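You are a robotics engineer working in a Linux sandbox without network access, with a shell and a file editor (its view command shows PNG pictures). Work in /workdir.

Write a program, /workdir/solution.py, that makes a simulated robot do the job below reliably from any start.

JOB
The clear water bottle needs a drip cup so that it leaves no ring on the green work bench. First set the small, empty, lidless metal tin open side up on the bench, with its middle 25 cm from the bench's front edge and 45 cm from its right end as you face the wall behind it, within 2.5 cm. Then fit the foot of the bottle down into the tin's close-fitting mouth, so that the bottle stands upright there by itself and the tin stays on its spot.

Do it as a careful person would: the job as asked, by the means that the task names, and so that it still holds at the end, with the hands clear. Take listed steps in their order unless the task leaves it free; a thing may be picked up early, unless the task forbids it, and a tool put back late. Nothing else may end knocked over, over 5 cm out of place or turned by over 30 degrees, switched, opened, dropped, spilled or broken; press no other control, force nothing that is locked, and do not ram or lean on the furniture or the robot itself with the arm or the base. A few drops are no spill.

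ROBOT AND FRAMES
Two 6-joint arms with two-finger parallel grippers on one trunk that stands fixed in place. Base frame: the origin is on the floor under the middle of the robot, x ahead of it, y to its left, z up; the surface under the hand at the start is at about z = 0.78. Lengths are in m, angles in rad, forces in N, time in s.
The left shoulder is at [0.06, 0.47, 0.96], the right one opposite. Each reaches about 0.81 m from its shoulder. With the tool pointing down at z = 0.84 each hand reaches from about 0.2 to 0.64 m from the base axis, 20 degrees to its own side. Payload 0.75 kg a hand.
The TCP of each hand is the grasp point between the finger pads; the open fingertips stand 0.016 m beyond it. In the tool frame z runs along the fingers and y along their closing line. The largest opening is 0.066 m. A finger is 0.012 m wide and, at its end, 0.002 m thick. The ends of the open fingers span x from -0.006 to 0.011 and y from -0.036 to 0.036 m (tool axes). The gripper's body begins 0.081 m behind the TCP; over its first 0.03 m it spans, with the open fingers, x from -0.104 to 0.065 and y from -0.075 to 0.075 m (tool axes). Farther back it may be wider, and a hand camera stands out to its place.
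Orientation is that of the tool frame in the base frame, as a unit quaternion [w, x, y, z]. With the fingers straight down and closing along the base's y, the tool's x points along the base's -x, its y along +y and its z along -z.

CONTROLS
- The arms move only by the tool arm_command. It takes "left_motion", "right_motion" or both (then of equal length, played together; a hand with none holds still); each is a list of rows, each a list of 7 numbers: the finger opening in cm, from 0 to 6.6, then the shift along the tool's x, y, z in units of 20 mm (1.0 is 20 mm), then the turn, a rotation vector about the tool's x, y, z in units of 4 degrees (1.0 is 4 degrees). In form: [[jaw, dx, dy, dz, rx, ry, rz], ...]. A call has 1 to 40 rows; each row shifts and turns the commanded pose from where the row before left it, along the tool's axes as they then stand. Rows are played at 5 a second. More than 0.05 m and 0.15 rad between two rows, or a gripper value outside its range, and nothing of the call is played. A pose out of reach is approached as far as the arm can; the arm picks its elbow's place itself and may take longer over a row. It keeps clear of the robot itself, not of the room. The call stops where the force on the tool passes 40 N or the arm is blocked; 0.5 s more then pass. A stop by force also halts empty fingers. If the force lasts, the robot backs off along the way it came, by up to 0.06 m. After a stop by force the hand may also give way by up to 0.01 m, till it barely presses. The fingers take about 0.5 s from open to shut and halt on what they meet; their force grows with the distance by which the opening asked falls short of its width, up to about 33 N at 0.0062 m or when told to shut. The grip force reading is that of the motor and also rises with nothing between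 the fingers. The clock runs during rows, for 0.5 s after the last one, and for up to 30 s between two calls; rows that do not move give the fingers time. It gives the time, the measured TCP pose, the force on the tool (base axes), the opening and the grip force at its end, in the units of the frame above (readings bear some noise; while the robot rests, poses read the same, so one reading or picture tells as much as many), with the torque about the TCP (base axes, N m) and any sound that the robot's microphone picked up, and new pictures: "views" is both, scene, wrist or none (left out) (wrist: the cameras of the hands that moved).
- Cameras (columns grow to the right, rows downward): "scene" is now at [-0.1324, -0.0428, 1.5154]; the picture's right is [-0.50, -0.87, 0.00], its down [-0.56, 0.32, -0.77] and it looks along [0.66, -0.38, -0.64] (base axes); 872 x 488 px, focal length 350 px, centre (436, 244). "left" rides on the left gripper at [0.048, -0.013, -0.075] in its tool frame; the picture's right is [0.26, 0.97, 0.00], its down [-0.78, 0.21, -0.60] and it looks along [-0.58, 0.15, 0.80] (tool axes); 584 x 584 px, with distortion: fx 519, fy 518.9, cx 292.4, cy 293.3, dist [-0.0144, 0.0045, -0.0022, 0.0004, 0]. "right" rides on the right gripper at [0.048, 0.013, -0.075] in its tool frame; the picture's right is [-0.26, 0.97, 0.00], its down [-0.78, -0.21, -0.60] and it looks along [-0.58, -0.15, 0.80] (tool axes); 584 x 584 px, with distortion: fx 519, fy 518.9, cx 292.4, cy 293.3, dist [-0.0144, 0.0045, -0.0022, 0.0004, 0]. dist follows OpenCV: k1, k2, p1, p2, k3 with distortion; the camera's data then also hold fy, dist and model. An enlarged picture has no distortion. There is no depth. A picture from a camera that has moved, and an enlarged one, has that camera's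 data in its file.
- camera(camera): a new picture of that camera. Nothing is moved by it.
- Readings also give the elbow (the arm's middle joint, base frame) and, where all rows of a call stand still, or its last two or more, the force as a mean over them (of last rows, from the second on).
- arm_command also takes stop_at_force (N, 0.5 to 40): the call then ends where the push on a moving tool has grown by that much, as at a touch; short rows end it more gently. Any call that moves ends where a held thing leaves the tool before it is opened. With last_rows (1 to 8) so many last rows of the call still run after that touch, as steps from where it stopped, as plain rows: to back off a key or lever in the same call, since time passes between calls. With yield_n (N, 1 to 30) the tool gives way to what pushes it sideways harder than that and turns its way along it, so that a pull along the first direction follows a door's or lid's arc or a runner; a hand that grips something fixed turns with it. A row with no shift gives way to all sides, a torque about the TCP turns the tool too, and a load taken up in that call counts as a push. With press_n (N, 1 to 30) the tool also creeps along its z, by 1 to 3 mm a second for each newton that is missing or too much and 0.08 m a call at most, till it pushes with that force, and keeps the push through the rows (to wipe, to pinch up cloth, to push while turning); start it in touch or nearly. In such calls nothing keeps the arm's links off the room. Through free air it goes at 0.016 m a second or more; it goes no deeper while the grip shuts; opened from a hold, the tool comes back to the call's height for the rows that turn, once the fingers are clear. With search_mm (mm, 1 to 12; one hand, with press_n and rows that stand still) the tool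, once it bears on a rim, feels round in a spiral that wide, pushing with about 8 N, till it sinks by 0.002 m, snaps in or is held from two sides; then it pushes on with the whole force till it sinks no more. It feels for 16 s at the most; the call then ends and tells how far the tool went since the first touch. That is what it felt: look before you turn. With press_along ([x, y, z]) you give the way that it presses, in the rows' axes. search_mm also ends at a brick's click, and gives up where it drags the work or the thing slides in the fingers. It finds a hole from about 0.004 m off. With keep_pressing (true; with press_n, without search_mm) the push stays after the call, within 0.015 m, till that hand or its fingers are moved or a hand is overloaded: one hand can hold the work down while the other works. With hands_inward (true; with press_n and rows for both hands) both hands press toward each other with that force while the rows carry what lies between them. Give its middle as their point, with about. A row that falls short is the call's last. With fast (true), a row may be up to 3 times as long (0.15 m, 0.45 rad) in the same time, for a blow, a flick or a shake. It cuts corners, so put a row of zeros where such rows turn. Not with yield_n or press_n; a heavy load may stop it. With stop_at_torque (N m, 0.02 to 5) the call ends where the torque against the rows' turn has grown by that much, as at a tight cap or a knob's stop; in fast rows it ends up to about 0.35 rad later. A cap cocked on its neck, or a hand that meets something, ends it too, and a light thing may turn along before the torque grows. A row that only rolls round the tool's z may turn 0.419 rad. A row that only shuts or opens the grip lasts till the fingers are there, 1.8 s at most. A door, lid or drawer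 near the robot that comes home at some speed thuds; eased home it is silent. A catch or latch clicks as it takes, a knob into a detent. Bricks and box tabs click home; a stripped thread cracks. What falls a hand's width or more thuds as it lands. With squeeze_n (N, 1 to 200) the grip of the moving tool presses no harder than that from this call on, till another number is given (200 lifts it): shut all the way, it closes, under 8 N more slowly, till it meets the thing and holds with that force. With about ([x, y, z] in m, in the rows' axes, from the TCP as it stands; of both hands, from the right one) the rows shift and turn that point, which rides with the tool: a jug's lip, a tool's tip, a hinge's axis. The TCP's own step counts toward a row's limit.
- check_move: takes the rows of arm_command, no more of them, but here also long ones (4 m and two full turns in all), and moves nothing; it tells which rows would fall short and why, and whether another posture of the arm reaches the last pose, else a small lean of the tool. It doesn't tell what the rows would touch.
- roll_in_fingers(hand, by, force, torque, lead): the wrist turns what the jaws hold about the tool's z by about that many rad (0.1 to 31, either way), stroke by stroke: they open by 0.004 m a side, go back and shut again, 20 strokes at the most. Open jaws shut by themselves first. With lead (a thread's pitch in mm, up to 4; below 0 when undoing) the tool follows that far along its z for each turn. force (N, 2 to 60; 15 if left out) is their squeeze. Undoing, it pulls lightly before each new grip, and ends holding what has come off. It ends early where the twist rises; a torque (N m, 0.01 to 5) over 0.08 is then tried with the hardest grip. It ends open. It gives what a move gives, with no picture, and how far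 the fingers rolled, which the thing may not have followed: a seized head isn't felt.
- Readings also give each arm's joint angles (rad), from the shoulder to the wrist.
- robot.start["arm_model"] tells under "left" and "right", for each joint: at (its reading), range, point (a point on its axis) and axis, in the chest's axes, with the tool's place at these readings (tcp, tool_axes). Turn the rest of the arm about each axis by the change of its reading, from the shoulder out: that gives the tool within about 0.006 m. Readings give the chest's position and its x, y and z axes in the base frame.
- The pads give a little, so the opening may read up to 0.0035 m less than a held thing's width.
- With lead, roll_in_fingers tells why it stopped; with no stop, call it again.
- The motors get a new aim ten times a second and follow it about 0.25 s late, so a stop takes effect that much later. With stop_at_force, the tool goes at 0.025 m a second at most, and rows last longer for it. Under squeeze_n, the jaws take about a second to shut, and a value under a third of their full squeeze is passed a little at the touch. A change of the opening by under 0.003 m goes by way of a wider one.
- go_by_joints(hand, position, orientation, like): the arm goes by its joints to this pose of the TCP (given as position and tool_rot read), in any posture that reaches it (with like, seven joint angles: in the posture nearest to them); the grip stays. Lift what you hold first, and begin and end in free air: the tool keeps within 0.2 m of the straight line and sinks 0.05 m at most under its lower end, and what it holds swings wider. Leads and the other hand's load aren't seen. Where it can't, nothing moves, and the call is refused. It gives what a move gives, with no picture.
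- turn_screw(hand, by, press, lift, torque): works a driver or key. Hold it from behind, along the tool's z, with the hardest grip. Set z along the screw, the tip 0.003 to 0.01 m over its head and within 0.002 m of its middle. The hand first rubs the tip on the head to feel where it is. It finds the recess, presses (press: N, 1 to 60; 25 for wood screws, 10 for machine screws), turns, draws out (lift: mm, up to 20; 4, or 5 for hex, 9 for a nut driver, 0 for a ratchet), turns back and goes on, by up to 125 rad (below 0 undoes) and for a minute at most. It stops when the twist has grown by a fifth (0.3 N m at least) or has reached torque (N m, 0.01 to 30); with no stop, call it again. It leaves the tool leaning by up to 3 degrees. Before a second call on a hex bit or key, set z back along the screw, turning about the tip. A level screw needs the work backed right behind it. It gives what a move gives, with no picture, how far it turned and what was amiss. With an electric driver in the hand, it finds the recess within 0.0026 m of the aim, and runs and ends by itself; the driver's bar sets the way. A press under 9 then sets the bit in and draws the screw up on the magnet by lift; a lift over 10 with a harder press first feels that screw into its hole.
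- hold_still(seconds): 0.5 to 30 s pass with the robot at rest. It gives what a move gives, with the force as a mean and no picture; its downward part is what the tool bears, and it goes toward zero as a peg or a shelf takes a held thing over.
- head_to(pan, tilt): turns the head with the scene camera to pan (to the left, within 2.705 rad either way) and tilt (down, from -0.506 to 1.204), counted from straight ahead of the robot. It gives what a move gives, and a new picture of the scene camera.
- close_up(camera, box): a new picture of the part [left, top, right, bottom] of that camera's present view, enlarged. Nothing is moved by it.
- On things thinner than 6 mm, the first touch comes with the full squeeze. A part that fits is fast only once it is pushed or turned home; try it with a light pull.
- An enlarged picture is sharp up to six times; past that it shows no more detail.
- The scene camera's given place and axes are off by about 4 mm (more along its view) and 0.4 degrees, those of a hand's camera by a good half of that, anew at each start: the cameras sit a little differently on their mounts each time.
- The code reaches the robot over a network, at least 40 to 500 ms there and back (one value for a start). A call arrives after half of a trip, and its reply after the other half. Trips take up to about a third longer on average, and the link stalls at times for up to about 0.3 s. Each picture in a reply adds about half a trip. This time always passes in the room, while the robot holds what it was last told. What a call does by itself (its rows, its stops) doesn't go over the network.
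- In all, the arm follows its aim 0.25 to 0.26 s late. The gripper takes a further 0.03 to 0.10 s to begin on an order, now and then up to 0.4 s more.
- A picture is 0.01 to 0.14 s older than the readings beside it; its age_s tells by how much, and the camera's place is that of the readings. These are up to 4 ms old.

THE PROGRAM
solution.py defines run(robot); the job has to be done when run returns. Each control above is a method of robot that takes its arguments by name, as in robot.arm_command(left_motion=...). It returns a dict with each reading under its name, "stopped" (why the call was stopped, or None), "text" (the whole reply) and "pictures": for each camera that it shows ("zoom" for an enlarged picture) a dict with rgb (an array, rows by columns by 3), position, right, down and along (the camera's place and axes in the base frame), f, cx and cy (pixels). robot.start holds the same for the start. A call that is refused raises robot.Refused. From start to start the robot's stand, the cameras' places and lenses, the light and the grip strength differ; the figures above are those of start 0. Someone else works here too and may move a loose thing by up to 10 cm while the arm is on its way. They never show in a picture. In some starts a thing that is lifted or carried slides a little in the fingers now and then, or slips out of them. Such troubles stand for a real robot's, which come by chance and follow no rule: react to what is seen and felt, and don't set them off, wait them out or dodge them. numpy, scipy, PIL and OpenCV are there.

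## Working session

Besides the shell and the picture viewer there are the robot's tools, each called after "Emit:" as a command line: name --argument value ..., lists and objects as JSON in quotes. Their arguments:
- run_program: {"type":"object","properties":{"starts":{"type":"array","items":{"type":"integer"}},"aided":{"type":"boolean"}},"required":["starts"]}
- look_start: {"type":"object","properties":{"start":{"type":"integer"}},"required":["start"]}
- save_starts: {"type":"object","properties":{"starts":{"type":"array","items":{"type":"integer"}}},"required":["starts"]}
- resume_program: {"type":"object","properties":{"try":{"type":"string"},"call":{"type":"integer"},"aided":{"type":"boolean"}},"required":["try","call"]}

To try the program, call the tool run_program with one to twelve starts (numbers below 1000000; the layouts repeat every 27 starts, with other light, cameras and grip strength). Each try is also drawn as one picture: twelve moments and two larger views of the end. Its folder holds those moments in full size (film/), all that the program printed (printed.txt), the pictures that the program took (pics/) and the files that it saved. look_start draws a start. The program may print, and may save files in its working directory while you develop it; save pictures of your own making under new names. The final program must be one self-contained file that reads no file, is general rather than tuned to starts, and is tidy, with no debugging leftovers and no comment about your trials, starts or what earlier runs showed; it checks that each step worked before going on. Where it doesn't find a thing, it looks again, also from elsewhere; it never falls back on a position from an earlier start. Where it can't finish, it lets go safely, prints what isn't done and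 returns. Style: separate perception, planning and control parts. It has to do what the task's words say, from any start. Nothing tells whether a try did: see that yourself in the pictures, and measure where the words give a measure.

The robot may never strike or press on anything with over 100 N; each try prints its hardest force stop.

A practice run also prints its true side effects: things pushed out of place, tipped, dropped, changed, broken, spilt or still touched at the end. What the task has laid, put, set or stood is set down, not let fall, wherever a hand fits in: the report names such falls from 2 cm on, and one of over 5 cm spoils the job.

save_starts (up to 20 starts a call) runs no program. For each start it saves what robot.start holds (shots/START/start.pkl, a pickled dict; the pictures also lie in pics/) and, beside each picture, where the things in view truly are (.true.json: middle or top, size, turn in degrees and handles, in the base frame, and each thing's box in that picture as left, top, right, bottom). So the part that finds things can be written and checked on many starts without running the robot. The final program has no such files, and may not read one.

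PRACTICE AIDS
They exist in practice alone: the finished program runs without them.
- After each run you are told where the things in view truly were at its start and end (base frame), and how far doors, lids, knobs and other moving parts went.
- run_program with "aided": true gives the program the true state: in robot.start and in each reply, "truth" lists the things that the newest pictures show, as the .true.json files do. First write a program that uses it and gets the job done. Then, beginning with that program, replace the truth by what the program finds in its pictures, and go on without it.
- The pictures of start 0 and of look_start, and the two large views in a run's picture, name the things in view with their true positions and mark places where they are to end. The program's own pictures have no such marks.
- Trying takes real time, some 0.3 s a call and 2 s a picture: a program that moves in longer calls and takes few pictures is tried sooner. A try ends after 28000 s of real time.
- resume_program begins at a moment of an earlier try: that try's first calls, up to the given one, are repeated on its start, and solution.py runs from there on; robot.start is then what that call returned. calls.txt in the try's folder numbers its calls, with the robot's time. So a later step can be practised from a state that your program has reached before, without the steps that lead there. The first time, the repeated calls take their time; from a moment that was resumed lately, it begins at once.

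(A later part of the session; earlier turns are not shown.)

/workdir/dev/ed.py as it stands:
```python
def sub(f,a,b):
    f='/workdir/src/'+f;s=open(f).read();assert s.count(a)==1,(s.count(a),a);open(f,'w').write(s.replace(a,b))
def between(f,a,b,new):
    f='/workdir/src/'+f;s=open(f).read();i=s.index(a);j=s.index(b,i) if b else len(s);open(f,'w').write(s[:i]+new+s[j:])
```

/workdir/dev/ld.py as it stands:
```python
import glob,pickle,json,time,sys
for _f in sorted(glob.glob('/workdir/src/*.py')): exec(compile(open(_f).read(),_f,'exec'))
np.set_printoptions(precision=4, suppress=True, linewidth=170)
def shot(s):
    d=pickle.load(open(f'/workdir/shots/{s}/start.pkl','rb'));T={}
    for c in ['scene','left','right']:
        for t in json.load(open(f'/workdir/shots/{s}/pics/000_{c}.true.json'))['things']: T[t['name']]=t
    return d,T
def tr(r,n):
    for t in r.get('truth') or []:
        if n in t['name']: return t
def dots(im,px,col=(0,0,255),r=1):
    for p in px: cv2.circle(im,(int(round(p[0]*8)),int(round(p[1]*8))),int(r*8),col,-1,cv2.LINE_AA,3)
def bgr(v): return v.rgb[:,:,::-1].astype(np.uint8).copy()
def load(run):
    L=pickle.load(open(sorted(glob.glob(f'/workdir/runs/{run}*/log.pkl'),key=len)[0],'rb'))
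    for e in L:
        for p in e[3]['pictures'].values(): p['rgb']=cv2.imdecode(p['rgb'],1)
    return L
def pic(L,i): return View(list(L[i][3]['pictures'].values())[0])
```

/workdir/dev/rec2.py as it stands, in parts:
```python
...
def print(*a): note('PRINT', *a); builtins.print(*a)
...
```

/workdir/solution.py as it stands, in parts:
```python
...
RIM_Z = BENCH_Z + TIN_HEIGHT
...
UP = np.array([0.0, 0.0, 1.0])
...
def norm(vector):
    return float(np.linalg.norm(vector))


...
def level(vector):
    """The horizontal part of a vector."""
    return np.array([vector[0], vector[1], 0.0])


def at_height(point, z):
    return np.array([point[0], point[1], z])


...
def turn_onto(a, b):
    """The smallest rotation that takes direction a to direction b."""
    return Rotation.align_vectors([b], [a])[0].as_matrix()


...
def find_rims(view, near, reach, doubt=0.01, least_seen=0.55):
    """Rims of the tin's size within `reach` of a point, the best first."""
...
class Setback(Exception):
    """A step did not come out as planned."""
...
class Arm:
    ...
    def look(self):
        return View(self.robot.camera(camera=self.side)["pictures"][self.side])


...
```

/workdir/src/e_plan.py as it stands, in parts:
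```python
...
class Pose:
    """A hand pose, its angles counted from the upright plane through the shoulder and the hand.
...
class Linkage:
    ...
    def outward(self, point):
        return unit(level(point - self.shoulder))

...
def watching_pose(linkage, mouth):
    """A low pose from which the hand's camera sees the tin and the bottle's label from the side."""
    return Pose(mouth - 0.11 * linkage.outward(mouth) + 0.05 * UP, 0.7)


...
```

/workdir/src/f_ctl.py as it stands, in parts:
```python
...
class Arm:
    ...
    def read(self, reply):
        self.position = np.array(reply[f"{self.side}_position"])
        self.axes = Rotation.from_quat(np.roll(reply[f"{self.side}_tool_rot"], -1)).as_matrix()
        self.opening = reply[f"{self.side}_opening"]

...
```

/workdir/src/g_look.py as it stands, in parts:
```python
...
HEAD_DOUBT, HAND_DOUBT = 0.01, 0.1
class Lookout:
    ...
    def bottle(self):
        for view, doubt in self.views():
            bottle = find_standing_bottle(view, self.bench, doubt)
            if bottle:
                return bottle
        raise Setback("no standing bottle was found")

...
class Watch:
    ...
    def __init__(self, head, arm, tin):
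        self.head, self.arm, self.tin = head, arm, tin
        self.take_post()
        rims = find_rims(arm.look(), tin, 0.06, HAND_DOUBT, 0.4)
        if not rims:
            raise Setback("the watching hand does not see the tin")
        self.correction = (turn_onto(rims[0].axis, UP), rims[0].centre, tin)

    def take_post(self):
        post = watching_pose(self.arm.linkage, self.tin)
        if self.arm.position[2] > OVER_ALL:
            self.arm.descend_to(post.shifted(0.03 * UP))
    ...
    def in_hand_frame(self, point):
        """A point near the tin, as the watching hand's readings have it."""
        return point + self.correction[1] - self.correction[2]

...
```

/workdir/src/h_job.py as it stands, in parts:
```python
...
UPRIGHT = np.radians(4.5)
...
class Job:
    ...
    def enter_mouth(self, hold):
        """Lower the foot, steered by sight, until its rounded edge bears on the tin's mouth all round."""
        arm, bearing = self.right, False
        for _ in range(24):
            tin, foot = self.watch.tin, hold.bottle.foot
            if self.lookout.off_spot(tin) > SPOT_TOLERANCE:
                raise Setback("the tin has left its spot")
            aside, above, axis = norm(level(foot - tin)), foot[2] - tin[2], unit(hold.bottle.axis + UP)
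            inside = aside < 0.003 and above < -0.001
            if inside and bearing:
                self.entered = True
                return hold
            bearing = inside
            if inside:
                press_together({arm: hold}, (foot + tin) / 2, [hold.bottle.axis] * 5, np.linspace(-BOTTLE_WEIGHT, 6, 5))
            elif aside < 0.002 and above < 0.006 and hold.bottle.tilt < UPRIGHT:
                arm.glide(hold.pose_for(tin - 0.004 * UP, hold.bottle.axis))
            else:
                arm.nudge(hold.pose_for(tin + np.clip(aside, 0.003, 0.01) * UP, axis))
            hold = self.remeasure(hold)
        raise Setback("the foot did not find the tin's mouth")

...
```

```bash
cd /workdir && cat src/c_tin.py src/d_bottle.py src/d_fingers.py
```

```text
# ---------------------------------------------------------------- perception: the tin

@dataclass
class Rim:
    """The tin's mouth: its middle, its axis and the share of it that was seen."""
    centre: np.ndarray
    axis: np.ndarray
    seen: float


def bright_lines(view, near):
    """How far each pixel stands out as part of a line as thin as the tin's bright rim."""
    grey = np.log(cv2.GaussianBlur(view.rgb.mean(axis=2), (0, 0), 0.8) + 20)
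    width = 2 * int(np.clip(0.0012 * view.pixels_per_metre(near), 3, 7)) + 3
    return cv2.morphologyEx(grey, cv2.MORPH_TOPHAT, cv2.getStructuringElement(cv2.MORPH_ELLIPSE, (width, width)))


def ring_candidates(view, lines, near, reach, doubt, count=3):
    """Likely rims as rings of pixels. `doubt` is how far (rad) the camera may be turned from its reading."""
    cell, half = 0.001, int(1.45 * TIN_RADIUS / 0.001)
    side = 2 * (int(reach / cell) + half) + 1
    corner = at_height(near - cell * (side // 2), near[2])
    spread = cv2.dilate(np.clip(lines - 0.04, 0, 0.15), np.ones((2, 2), np.uint8))
    flat = cv2.GaussianBlur(view.from_above(spread, corner, cell, (side, side))[0], (0, 0), 1.0)
    ahead = unit(level(near - view.origin))[:2]
    frame = np.array([ahead, [-ahead[1], ahead[0]]])
    ring = circle(np.zeros(3), UP, TIN_RADIUS / cell)[:, :2]
    found = []
    for width in 1 + doubt * np.linspace(-1.5, 1.5, 7 if doubt > 0.03 else 1):
        for depth in 1 + doubt * np.linspace(-2, 2, 7 if doubt > 0.03 else 1):
            for skew in doubt * np.linspace(-1, 1, 3 if doubt > 0.03 else 1):
                shape = width * ring @ np.array([[depth, 0], [skew, 1]]) @ frame
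                template = np.zeros((2 * half + 1, 2 * half + 1), np.float32)
                for scale, weight in ((1.2, -0.5), (0.8, -0.5), (1.0, 1.0)):
                    cv2.polylines(template, [np.int32(np.round(scale * shape[:, ::-1] + half))], True, weight)
                match = cv2.matchTemplate(flat, template / template.clip(0).sum(), cv2.TM_CCORR)
                for _ in range(count):
                    _, score, _, place = cv2.minMaxLoc(match)
                    found.append((score, shape + place[::-1] + half))
                    cv2.circle(match, place, 15, -1.0, -1)
    rings = []
    for _, shape in sorted(found, key=lambda item: -item[0]):
        if len(rings) < count and all(norm((shape - other).mean(axis=0)) > 8 for other in rings):
            rings.append(shape)
    return [view.project(corner + cell * np.c_[shape, np.zeros(len(shape))]) for shape in rings]


def outward_normals(pixels):
    along = np.roll(pixels, -1, axis=0) - np.roll(pixels, 1, axis=0)
    normals = along[:, ::-1] * [1, -1] / np.linalg.norm(along, axis=1, keepdims=True)
    return normals * np.sign(np.sum(normals * (pixels - pixels.mean(axis=0))))


def fit_circle(view, pixels, rim, z, doubt):
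    """The pose of the rim, about level at height z, that passes through these pixels, and each pixel's miss (m)."""
    rays = view.rays(pixels)

    def misses(x):
        axis = unit([x[3], x[4], 1])
        hits = view.origin + rays * ((x[:3] - view.origin) @ axis / (rays @ axis))[:, None]
        return np.linalg.norm(hits - x[:3], axis=1) - TIN_RADIUS

    x = least_squares(lambda x: np.r_[misses(x) / 0.0003, x[3:] / doubt, (x[2] - z) / doubt],
                      np.r_[rim.centre, rim.axis[:2] / rim.axis[2]], loss="soft_l1", x_scale=0.01).x
    return Rim(x[:3], unit([x[3], x[4], 1]), rim.seen), np.abs(misses(x))


def snap_rim(view, lines, ring, z, doubt):
    """Draw a rough ring of pixels onto the bright line nearby."""
    rim, _ = fit_circle(view, ring, Rim(view.on_plane(ring, z).mean(axis=0), UP, 0.0), z, doubt)
    for reach in (0.003, 0.0018, 0.0012):
        pixels = view.project(circle(rim.centre, rim.axis, TIN_RADIUS, 90))
        steps = np.linspace(-1, 1, 41) * max(reach * view.pixels_per_metre(rim.centre), 2.5)
        probes = pixels[:, None] + steps[:, None] * outward_normals(pixels)[:, None]
        values = gaussian_filter1d(sample(lines, probes), 0.7 / (steps[1] - steps[0]), axis=1, mode="nearest")
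        peaks = probes[np.arange(len(pixels)), values.argmax(axis=1)]
        good = (values.max(axis=1) > np.maximum(values[:, 0], values[:, -1]) + 0.04) & view.shows(peaks)
        if good.sum() < 15:
            return replace(rim, seen=0.0)
        rim, misses = fit_circle(view, peaks[good], rim, z, doubt)
        rim.seen = np.sum(misses < max(0.0005, 0.8 / view.pixels_per_metre(rim.centre))) / len(pixels)
    return rim


def find_rims(view, near, reach, doubt=0.01, least_seen=0.55):
    """Rims of the tin's size within `reach` of a point, the best first."""
    lines = bright_lines(view, near)
    rims = [snap_rim(view, lines, ring, near[2], doubt) for ring in ring_candidates(view, lines, near, reach, doubt)]
    slack = 0.03 + 2 * doubt * norm(level(near - view.origin))
    rims = [rim for rim in rims if rim.seen >= least_seen and abs(rim.centre[2] - near[2]) < slack
            and angle_between(rim.axis, UP) < 0.08 + 2 * doubt]
    return sorted(rims, key=lambda rim: -rim.seen)



def follow_rim(view, near, reach):
    """The middle of a level rim by its near half, the outermost bright edge even with the bottle in it, or None."""
    grey = np.log(cv2.GaussianBlur(view.rgb.mean(axis=2), (0, 0), 0.8) + 20)
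    ring = circle(np.zeros(3), UP, RIM_OUTSIDE, 90)
    outward = outward_normals(view.project(near + ring))
    facing = ring @ unit(level(view.origin - near)) > -0.1 * RIM_OUTSIDE

    def falls(centres, steps):
        pixels = view.project(centres[:, None] + ring[facing])
        outside = np.max([sample(grey, pixels + step * outward[facing]) for step in steps], axis=0)
        return np.tanh((sample(grey, pixels - 1.5 * outward[facing]) - outside) / 0.4)

    band = np.arange(1.5, 0.009 * view.pixels_per_metre(near), 1.5)
    for span, step in ((reach, 0.0005), (0.0008, 0.0001)):
        centres = near + level_grid(span, step)
        centres = centres[np.argsort(falls(centres, band[:1]).sum(axis=1))[-1000:]]
        scores = falls(centres, band)
        best = scores.sum(axis=1).argmax()
        near = centres[best]
    return near if np.mean(scores[best] > 0.2) > 0.55 else None

# ---------------------------------------------------------------- perception: the bottle

# The bottle's two convex parts, each as (radius, height above the foot).
BODY_PROFILE = ((0.027, 0.0), (0.030, 0.004), (0.0318, 0.012), (0.0322, 0.115), (0.0313, 0.138), (0.0125, 0.191))
SHOULDER_TOP = 0.175
CAP_PROFILE = ((CAP_RADIUS, BOTTLE_HEIGHT - CAP_HEIGHT), (CAP_RADIUS - 0.0005, BOTTLE_HEIGHT - 0.0005))

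# One part in one view: the image in which it stands out, and how many outline points between which heights count.
Part = namedtuple("Part", "view image profile count lowest highest")


@dataclass
class Bottle:
    """The middle of the bottle's foot, its axis and the share of its outline that was seen."""
    foot: np.ndarray
    axis: np.ndarray
    seen: float = 0.0

    def point(self, height):
        return self.foot + height * self.axis

    @property
    def cap(self):
        return self.point(CAP_MIDDLE)

    @property
    def tilt(self):
        return angle_between(self.axis, UP)


def paleness(view):
    return np.log(cv2.GaussianBlur(view.rgb[..., 1:].mean(axis=2), (0, 0), 0.8) + 40)


def yellowness(view):
    red, green, blue = np.moveaxis(cv2.GaussianBlur(view.rgb, (0, 0), 0.8), 2, 0)
    return np.maximum(np.minimum(red, green) - blue - 0.5 * np.abs(red - green), 0) / 150


def body_in(view, count=160, lowest=-np.inf, highest=SHOULDER_TOP):
    return Part(view, paleness(view), BODY_PROFILE, count, lowest, highest)


def cap_in(view):
    return Part(view, yellowness(view), CAP_PROFILE, 50, -np.inf, np.inf)


def outline(part, bottle):
    """The points that count on one part's silhouette, in space, with their outward normals in the picture."""
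    points = np.vstack([circle(bottle.point(height), bottle.axis, radius) for radius, height in part.profile])
    hull = cv2.convexHull(np.float32(part.view.project(points)), returnPoints=False)[:, 0]
    points = points[np.r_[hull, hull[0]]]
    lengths = np.r_[0, np.cumsum(np.linalg.norm(np.diff(points, axis=0), axis=1))]
    stations = np.linspace(0, lengths[-1], part.count, endpoint=False)
    points = np.column_stack([np.interp(stations, lengths, column) for column in points.T])
    pixels, heights = part.view.project(points), (points - bottle.foot) @ bottle.axis
    counts = part.view.shows(pixels) & (part.lowest < heights) & (heights < part.highest)
    return points[counts], outward_normals(pixels)[counts]


def edges_near(view, image, points, normals, reach):
    """For each outline point, the strongest outward fall of the image within reach (m), and its size."""
    span = np.ceil(max(reach * view.pixels_per_metre(points.mean(axis=0)), 2.0)) + 3
    steps = np.arange(-span, span + 0.1, 0.25)
    probes = view.project(points)[:, None] + steps[:, None] * normals[:, None]
    falls = -gaussian_filter1d(sample(image, probes), 4.0, axis=1, order=1, mode="nearest") * 16
    falls[:, np.abs(steps) > span - 3] = 0
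    falls[~view.shows(probes)] = 0
    return probes[np.arange(len(points)), falls.argmax(axis=1)], falls.max(axis=1)


def fit_bottle(parts, guess, reach, height_doubt, tilt_doubt):
    """Draw a guessed bottle onto the edges of its parts, which may lie in different views."""
    bottle = guess

    def moved(x, points):
        return Rotation.from_rotvec(x[3:] @ cross_axes(bottle.axis)).apply(points - pivot) + pivot + x[:3]

    def misses(x):
        return np.concatenate([np.sum((view.project(moved(x, points)) - edges) * normals, axis=1)
                               / view.pixels_per_metre(pivot) for view, points, normals, edges in matches])

    def costs(x):
        foot, top = moved(x, np.array([bottle.foot, bottle.point(1.0)]))
        scaled = misses(x) / max(0.0004, reach / 8)
        return np.r_[np.sign(scaled) * np.sqrt(np.log1p(scaled ** 2)),
                     (foot[2] - guess.foot[2]) / height_doubt, (top - foot - guess.axis) / tilt_doubt]

    for reach in np.maximum(reach * np.array([1, 0.6, 0.3, 0.1, 0]), 0.0015):
        pivot = bottle.point(np.mean(parts[0].profile, axis=0)[1])
        matches, expected = [], 0
        for part in parts:
            points, normals = outline(part, bottle)
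            if len(points):
                edges, falls = edges_near(part.view, part.image, points, normals, reach)
                matches.append((part.view, *(values[falls > 0.08] for values in (points, normals, edges))))
                expected += len(points)
        if sum(len(match[1]) for match in matches) < 20:
            return replace(bottle, seen=0.0)
        x = least_squares(costs, np.zeros(5), x_scale=[0.002] * 3 + [0.02] * 2, max_nfev=40).x
        seen = np.sum(np.abs(misses(x)) < 0.001) / expected
        foot, top = moved(x, np.array([bottle.foot, bottle.point(1.0)]))
        bottle = Bottle(foot, top - foot, seen)
    return bottle


def yellow_spots(view, least_width):
    """Middle and width (pixels) of each compact yellow patch."""
    yellow, spots = yellowness(view), []
    for threshold in (0.3, 0.45, 0.2):
        mask = np.uint8(yellow > threshold)
        kernel = np.ones((max(3, int(least_width / 6)),) * 2, np.uint8)
        mask = cv2.morphologyEx(cv2.morphologyEx(mask, cv2.MORPH_CLOSE, kernel), cv2.MORPH_OPEN, kernel)
        for contour in cv2.findContours(mask, cv2.RETR_EXTERNAL, cv2.CHAIN_APPROX_NONE)[0]:
            middle, sides, _ = cv2.minAreaRect(contour)
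            compact = cv2.contourArea(contour) > 0.35 * max(sides) ** 2
            if compact and max(sides) > least_width and all(norm(middle - m) > w / 4 for m, w in spots):
                spots.append((np.array(middle), max(sides)))
    return spots


def find_cap(view, expected):
    """The bottle as told by its cap alone, in a near view from a hand, or None."""
    caps = [expected.cap]
    for middle, width in yellow_spots(view, 40):
        centre = view.origin + view.rays(middle) * view.focal * 2.05 * CAP_RADIUS / width
        if norm(centre - expected.cap) < 0.15:
            caps += [centre, centre - 0.002 * expected.axis]
    fits = [fit_bottle([cap_in(view)], Bottle(cap - CAP_MIDDLE * expected.axis, expected.axis), 0.004, 1.0, 0.08)
            for cap in caps]
    return max((fit for fit in fits if fit.seen > 0.7), key=lambda fit: fit.seen, default=None)


def find_standing_bottle(view, bench, doubt):
    fits = []
    for middle, width in yellow_spots(view, 6):
        cap = view.on_plane(middle, BENCH_Z + CAP_MIDDLE)
        if bench.holds(cap) and 1.4 < width / view.pixels_per_metre(cap) / CAP_RADIUS < 3.2:
            guess = Bottle(at_height(cap, BENCH_Z), UP)
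            fits.append(fit_bottle([body_in(view), cap_in(view)], guess, 0.012, doubt / 10, doubt))
    return max((fit for fit in fits if fit.seen > 0.55), key=lambda fit: fit.seen, default=None)


def find_foot(views, guess, reach):
    """The bottle shifted so that its sides, just over the tin, meet the edges in all the views."""
    span = np.maximum(RIM_Z + np.array([0.004, 0.042]) - guess.foot[2], [0.011, 0.028])
    parts, shifts, scores = [body_in(view, 500, *span) for view in views], level_grid(reach, 0.0005), 0
    for part in parts:
        points, normals = outline(part, guess)
        pixels = part.view.project(points + shifts[:, None])
        across = 0.001 * part.view.pixels_per_metre(guess.foot) * normals
        scores += np.tanh((sample(part.image, pixels - across) - sample(part.image, pixels + across)) / 0.4).sum(axis=1)
    return fit_bottle(parts, replace(guess, foot=guess.foot + shifts[scores.argmax()]), 0.002, 0.0001, 0.001)


def greenness(view):
    red, green, blue = np.moveaxis(np.log(cv2.GaussianBlur(view.rgb, (0, 0), 1.0) + 30), 2, 0)
    return green - (red + blue) / 2


def label_offset(view, bottle, reach):
    """How much higher along the axis the label's lower edge is seen than this bottle has it, or None."""
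    points = circle(bottle.point(LABEL_BOTTOM), bottle.axis, BOTTLE_RADIUS, 120)
    facing = (points - bottle.point(LABEL_BOTTOM)) @ unit(level(view.origin - bottle.foot)) > 0.6 * BOTTLE_RADIUS
    steps = np.arange(-reach, reach, 0.0001)
    values = sample(greenness(view), view.project(points[facing, None] + steps[:, None] * bottle.axis))
    rises = gaussian_filter1d(values, 4, axis=1, order=1, mode="nearest") * 10
    firsts = (rises > 0.6 * rises.max(axis=1, keepdims=True)).argmax(axis=1)
    offsets = steps[firsts[rises.max(axis=1) > 0.08]]
    return float(np.median(offsets)) if len(offsets) > facing.sum() / 2 else None


def find_label(view, near):
    """The middle of the label's lower edge, as told by the ends of its green band in a near and level view."""
    ahead = unit(level(near - view.origin))
    aside = np.cross(UP, ahead)
    green = greenness(view)
    mask = cv2.morphologyEx(np.uint8(green > np.median(green) + 0.18), cv2.MORPH_OPEN, np.ones((3, 3), np.uint8))
    rays = view.rays(np.argwhere(mask)[:, ::-1])
    hits = view.origin + rays * norm(level(near - view.origin)) / (rays @ ahead)[:, None] - near
    rays = rays[(np.abs(hits @ aside) < BOTTLE_RADIUS + 0.02) & (np.abs(hits[:, 2]) < 0.03) & (rays[:, 2] > -0.05)]
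    if len(rays) < 200:
        return None
    bearings = np.arctan2(rays @ aside, rays @ ahead)
    slopes = rays[:, 2] / np.linalg.norm(rays[:, :2], axis=1)
    ends = np.array([bearings.min(), bearings.max()])
    slope = np.mean([slopes[np.abs(bearings - end) < 0.01].min() for end in ends])
    way = np.cos(ends.mean()) * ahead + np.sin(ends.mean()) * aside + slope * UP
    middle = view.origin + way * BOTTLE_RADIUS / np.sin(np.ptp(ends) / 2)
    return middle if norm(middle - near) < 0.035 else None


# ---------------------------------------------------------------- perception: the fingers

# The line that bounds one open finger in its hand's camera, in the tool's frame.
FINGER_OUTLINE = np.array([[0.0154, 0.043, -0.016], [0.0076, 0.033, 0.016], [-0.0016, 0.033, 0.016],
                           [-0.0118, 0.0352, -0.016]])


def mount_error(view, position, axes):
    """How far a hand's camera sits from its given place, in the tool's frame, as told by the open fingers."""
    channels = np.moveaxis(np.log(cv2.GaussianBlur(view.rgb, (0, 0), 1.5) + 20), 2, 0)
    edges = [np.linspace(a, b, 12)[1:-1] * [1, side, 1]
             for a, b in zip(FINGER_OUTLINE, FINGER_OUTLINE[1:]) for side in (-1, 1)]

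    def contrast(edge, errors):
        pixels = view.project(position + (edge - errors[:, None]) @ axes.T)
        across = 2 * unit(pixels[0, -1] - pixels[0, 0])[::-1] * [1, -1]
        steps = [(sample(c, pixels + across) - sample(c, pixels - across)).clip(-0.3, 0.3) for c in channels]
        return np.sqrt(np.linalg.norm(np.median(steps, axis=2), axis=0))

    error = np.zeros(3)
    for step, count in ((0.0007, 21), (0.0002, 9)):
        errors = error + step * (np.indices((count,) * 3).reshape(3, -1).T - count // 2)
        error = errors[sum(contrast(edge, errors) for edge in edges).argmax()]
    return error
```

```bash
cd /workdir && cat dev/meas.py; dev/tr 038_start30 | sed -n 28,75p | cut -c1-200
```

```text
exec(open('/workdir/dev/ld.py').read())
class Fake:
    def __init__(s,v): s.v=v
    def zoom(s,*a): return s.v
    def look(s): return s.v
def cases(run):
    L=load(run);w=None
    for i,(n,wh,kw,r) in enumerate(L):
        if wh.endswith('tin/tin_near/zoom') and 'place' not in wh:
            v=pic(L,i);t=tr(r,'used-up');rr=find_rims(v,at_height(t['centre'],RIM_Z),.04,.01,.3)
            if rr: tin=v.on_plane(v.project(rr[0].centre),RIM_Z);off=level(tin-t['centre'])
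        if wh.endswith('__init__/look'):
            rims=find_rims(pic(L,i),tin,.06,.1,.4)
            if not rims: continue
            w=Watch.__new__(Watch);w.tin=tin;w.correction=(turn_onto(rims[0].axis,UP),rims[0].centre,tin);first=True
        if wh.endswith('measure/look'):
            r=L[i-1][3]
            if not(tr(r,'lid') and tr(r,'used-up')): r=L[i][3]
            mid=np.array(tr(r,'water bottle')['centre']);ax=unit(np.array(tr(r,'lid')['centre'])-mid) if tr(r,'lid') else UP;tt=at_height(tr(r,'used-up')['centre'],RIM_Z);gap=mid-.1065*ax-tt
            w.head,w.arm=Fake(pic(L,i-1)),Fake(pic(L,i));yield i,w,gap,ax,tt+off,(.02 if first else .006 if 'enter' in wh else .012);first=False
if __name__=='__main__':
  rng=np.random.default_rng(1);show=[int(x) for x in sys.argv[2:]]
  for run in sys.argv[1].split(','):
    E=[]
    for i,w,gap,ax,tt,reach in cases(run):
        if show and i not in show: continue
        f=tt+gap+rng.uniform(-1,1,3)*[.012,.012,.005];g=Bottle(f,unit(tt+gap+CAP_MIDDLE*ax+[.003,.003,0]-f));reach=.02
        try: b=w.measure(g,reach)
        except Setback as s: print(i,s);b=g
        E.append(np.r_[i,1e3*(b.foot-w.tin-gap),np.degrees(b.axis-ax)[:2],1e3*(w.tin-tt)[:2],b.seen])
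        if show:
            for k,v in enumerate((w.head.v,w.arm.v)):
                im=bgr(v);dots(im,v.project(outline(body_in(v),b)[0]),r=1.5);dots(im,v.project(circle(w.tin,UP,TIN_RADIUS,40)),(255,0,0),r=1.5);dots(im,v.project(circle(b.point(LABEL_BOTTOM),b.axis,.032,40)),(255,0,255),r=1.5)
                if k==0: im=im[:,im.shape[1]//2-150:im.shape[1]//2+150]
                cv2.imwrite(f'/workdir/my/t{i}_{k}.png',im)
    if not E: continue
    E=np.array(E);print(run,len(E),'median',np.median(E,0)[1:].round(1),'std',E.std(0)[1:].round(1));bad=(np.abs(E[:,1:8]-np.median(E[:,1:8],0))>[2.5,2.5,2,1.8,1.8,2,2]).any(1)
    if bad.any(): print(E[bad].round(1))
#22 TRUE place_tin/tin_near/zoom tin [0.477 -0.076 0.79] 2 bottle [0.53 -0.2 0.886] 0 gap [53 -124 -20] [0 0]
#22 SEE find_rims [[0.4803 -0.0727 0.802 ] [0.8 0.6] 0.64]
#23 MOVE 35.5 l place_tin/carry/glide [0.4899 -0.0643 0.8057] open 0.0038 30.2 F [19 -20 -6] 
#24 MOVE 36.9 l place_tin/grip [0.4879 -0.0647 0.8053] open 0.0179 0.0 F [-1 2 -6] 
#25 MOVE 38.3 l place_tin/glide [0.4876 -0.0657 0.8358] open 0.0179 0.0 F [1 -1 -9] 
#26 MOVE 39.7 l park/park/let_go/grip [0.4885 -0.067 0.8402] open 0.0659 0.1 F [16 -20 -6] 
#27 MOVE 41.1 l park/park/move [0.4562 -0.0279 0.9132] open 0.0659 0.0 F [14 -17 -4] 
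#28 MOVE 43.0 l park/park/move [0.4566 -0.028 1.0413] open 0.0659 0.0 F [-2 2 -8] 
#29 MOVE 47.4 l park/park/move [0.3311 0.4736 1.2146] open 0.0659 0.1 F [2 -2 -7] 
#30 TRUE bottle/views/zoom tin [0.471 -0.077 0.789] 0 bottle [0.53 -0.2 0.886] 0 gap [59 -123 -19] [0 0]
#30 SEE find_standing_bottle [0.5312 -0.196  0.7813] [-0  -0.1] 0.95
#31 TRUE tin/views/zoom tin [0.471 -0.077 0.789] 0 bottle [0.53 -0.2 0.886] 0 gap [59 -123 -19] [0 0]
#31 SEE find_rims [[0.4819 -0.0742 0.792 ] [-0.1 -0.4] 0.91]
#32 TRUE tin/tin_near/zoom tin [0.471 -0.077 0.789] 0 bottle [0.53 -0.2 0.886] 0 gap [59 -123 -19] [0 0]
#32 SEE find_rims [[0.4776 -0.0741 0.7969] [-0.2 -0.1] 1.0]
#33 MOVE 52.4 l __init__/take_post/descend_to/move [0.4096 0.0167 1.0658] open 0.0659 0.1 F [-9 14 -5] 
#34 MOVE 54.6 l __init__/take_post/descend_to/move [0.4114 0.0129 0.8873] open 0.0659 0.0 F [1 -3 5] 
#35 MOVE 56.4 l __init__/take_post/settle/nudge [0.4109 0.0136 0.8476] open 0.0659 0.0 F [1 -1 7] 
#36 TRUE __init__/look tin [0.471 -0.077 0.789] 0 bottle [0.53 -0.2 0.886] 0 gap [59 -123 -19] [0 0]
#36 SEE find_rims [[0.4644 -0.0901 0.7996] [-3.9 -0.9] 0.68]
#37 MOVE 59.9 r take_bottle/move [0.4761 -0.2282 1.0426] open 0.066 0.0 F [-8 -5 -1] 
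#38 TRUE take_bottle/look tin [0.471 -0.077 0.789] 0 bottle [0.53 -0.2 0.886] 0 gap [59 -123 -19] [0 0]
#38 SEE find_cap [0.5228 -0.1939 0.9936] [-3.7 0.4] 1.0
#39 MOVE 62.1 r take_bottle/settle/nudge [0.4922 -0.2081 1.015] open 0.066 0.0 F [-10 -8 -2] 
#40 TRUE take_bottle/look tin [0.471 -0.077 0.789] 0 bottle [0.53 -0.2 0.886] 0 gap [59 -123 -19] [0 0]
#40 SEE find_cap [0.5214 -0.193  0.9937] [-4.1 -0.1] 1.0
#41 MOVE 64.4 r take_bottle/settle/nudge [0.5189 -0.1909 0.9895] open 0.066 0.0 F [-12 -7 -1] 
#42 MOVE 65.6 r take_bottle/settle/nudge [0.5201 -0.1923 0.9899] open 0.066 0.0 F [-10 -6 -0] 
#43 TRUE take_bottle/look tin [0.471 -0.077 0.789] 0 bottle [0.53 -0.2 0.886] 0 gap [59 -123 -19] [0 0]
#43 SEE find_cap [0.5203 -0.1928 0.9932] [-5.3 -0.7] 1.0
#44 MOVE 67.3 r take_bottle/grip [0.5208 -0.1933 0.9901] open 0.0294 29.7 F [-9 -4 -1] 
#45 MOVE 68.7 r carry_bottle/carry/glide [0.5219 -0.1924 1.0244] open 0.0296 29.4 F [1 -1 -15] 
#46 MOVE 70.3 r carry_bottle/carry/settle/nudge [0.5194 -0.1908 1.0214] open 0.0296 29.6 F [3 2 2] 
#47 MOVE 73.8 r carry_bottle/carry/glide [0.4674 -0.0698 1.025] open 0.0292 29.2 F [-12 -13 -9] 
#48 MOVE 75.0 r carry_bottle/carry/settle/nudge [0.4672 -0.07 1.0233] open 0.0292 29.4 F [2 2 2] 
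#49 TRUE remeasure/measure/zoom tin [0.471 -0.077 0.789] 0 bottle [0.473 -0.07 0.92] 2 gap [-0 11 16] [1.1 -2.2]
#50 TRUE remeasure/measure/look tin [0.471 -0.077 0.789] 0 bottle [0.473 -0.07 0.92] 2 gap [-0 11 16] [1.1 -2.2]
#50 SEE measure gap [2.1 8.9 17.4] [-0.4 -0.2] 0.98 guess [2.2 1.7 16.5] tin [0.471 -0.077 0.789] 0 bottle [0.473 -0.07 0.92] 2 gap [-0 11 16] [1.1 -2.2]
#51 MOVE 77.1 r enter_mouth/nudge [0.4668 -0.0788 1.0149] open 0.0292 28.8 F [16 16 -2] 
#52 TRUE enter_mouth/remeasure/measure/zoom tin [0.471 -0.077 0.789] 0 bottle [0.473 -0.08 0.912] 2 gap [-0 0 8] [1.1 -1.7]
#53 TRUE enter_mouth/remeasure/measure/look tin [0.471 -0.077 0.789] 0 bottle [0.473 -0.08 0.912] 2 gap [-0 0 8] [1.1 -1.7]
#53 SEE measure gap [0.5 -0.4 9.2] [-0.4 0.2] 0.88 guess [1.3 -1.4 9 ] tin [0.471 -0.077 0.789] 0 bottle [0.473 -0.08 0.912] 2 gap [-0 0 8] [1.1 -1.7]
#54 MOVE 79.5 r enter_mouth/nudge [0.4678 -0.0804 1.0081] open 0.0292 29.2 F [-1 -1 2] 
#55 TRUE enter_mouth/remeasure/measure/zoom tin [0.471 -0.077 0.789] 0 bottle [0.474 -0.081 0.905] 2 gap [1 0 1] [1.1 -2.2]
#56 TRUE enter_mouth/remeasure/measure/look tin [0.471 -0.077 0.789] 0 bottle [0.473 -0.081 0.905] 2 gap [-1 0 1] [1.7 -2.2]
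#56 SEE measure gap [1.2 -2.4 2.4] [-0.2 0.3] 0.84 guess [1  -2.5 2.4] tin [0.471 -0.077 0.789] 0 bottle [0.473 -0.081 0.905] 2 gap [-1 0 1] [1.7 -2.2]
#57 MOVE 81.5 r enter_mouth/nudge [0.4662 -0.0758 1.0113] open 0.0292 29.3 F [-12 -14 -7] 
#58 TRUE enter_mouth/remeasure/measure/zoom tin [0.471 -0.077 0.789] 0 bottle [0.472 -0.076 0.908] 2 gap [-2 5 4] [1.7 -2.2]
```

```bash
cd /workdir && cat > dev/v30.py <<'E'
exec(open('/workdir/dev/ld.py').read())
L=load('038_start30')
ims=[]
for i in (36,50,71):
    im=bgr(pic(L,i)); ims.append(im)
z=bgr(pic(L,70)); print(z.shape)
z=cv2.resize(z,(int(z.shape[1]*584/z.shape[0]),584))
cv2.imwrite('my/v30.png',np.vstack([np.hstack(ims[:2]),np.hstack([ims[2],np.pad(z,((0,0),(0,max(0,584-z.shape[1])),(0,0)))[:,max(0,(z.shape[1]-584)//2):][:,:584]])]))
E
python3 dev/v30.py
```

```text
(488, 872, 3)
```

View /workdir/my/v30.png

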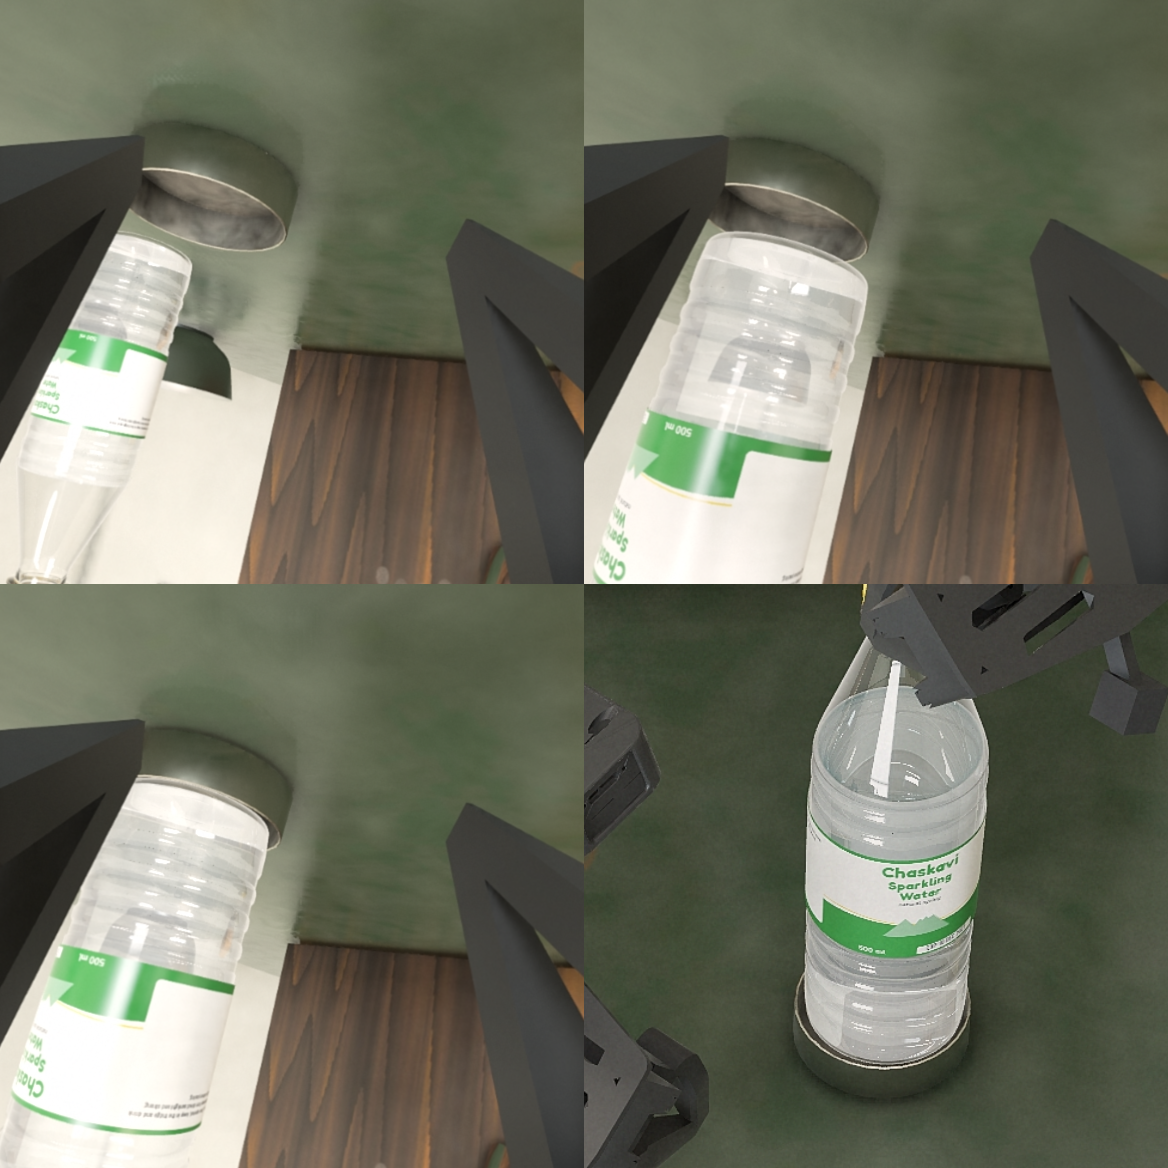

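```bash
cd /workdir && python3 - <<'E'
exec(open('dev/ed.py').read())
sub('g_look.py','''        self.take_post()
        rims = find_rims(arm.look(), tin, 0.06, HAND_DOUBT, 0.4)
        if not rims:
            raise Setback("the watching hand does not see the tin")
        self.correction = (turn_onto(rims[0].axis, UP), rims[0].centre, tin)

    def take_post(self):
        post = watching_pose(self.arm.linkage, self.tin)
''','''        self.correction = (np.eye(3), tin, tin)
        for _ in range(2):
            expected = at_height(self.in_hand_frame(tin), RIM_Z)
            self.take_post()
            rims = find_rims(arm.look(), expected, 0.06, HAND_DOUBT, 0.4)
            if not rims:
                raise Setback("the watching hand does not see the tin")
            self.correction = (turn_onto(rims[0].axis, UP), rims[0].centre, tin)
            if norm(level(rims[0].centre - expected)) < 0.012:
                break

    def take_post(self):
        post = watching_pose(self.arm.linkage, at_height(self.in_hand_frame(self.tin), RIM_Z))
''')
sub('e_plan.py','''    """A low pose from which the hand's camera sees the tin and the bottle's label from the side."""
    return Pose(mouth - 0.11 * linkage.outward(mouth) + 0.05 * UP, 0.7)
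''','''    """A low pose from which the left hand's camera sees the tin and the bottle's label midway between the fingers."""
    out = linkage.outward(mouth)
    return Pose(mouth - 0.11 * out - 0.012 * np.cross(UP, out) + 0.05 * UP, 0.7)
''')
sub('h_job.py','''        arm, bearing = self.right, False
''','''        arm, lowered, bearing = self.right, False, False
''')
sub('h_job.py','''            inside = aside < 0.003 and above < -0.001
''','''            inside = aside < 0.003 and above < (0.002 if lowered else -0.001)
''')
sub('h_job.py','''            bearing = inside
''','''            bearing, lowered = inside, inside or (aside < 0.002 and above < 0.006 and hold.bottle.tilt < UPRIGHT)
''')
sub('h_job.py','''            elif aside < 0.002 and above < 0.006 and hold.bottle.tilt < UPRIGHT:
''','''            elif lowered:
''')
E
cat src/*.py dev/rec2.py > solution.py && python3 -c "import solution"
```

```text
(no output)
```

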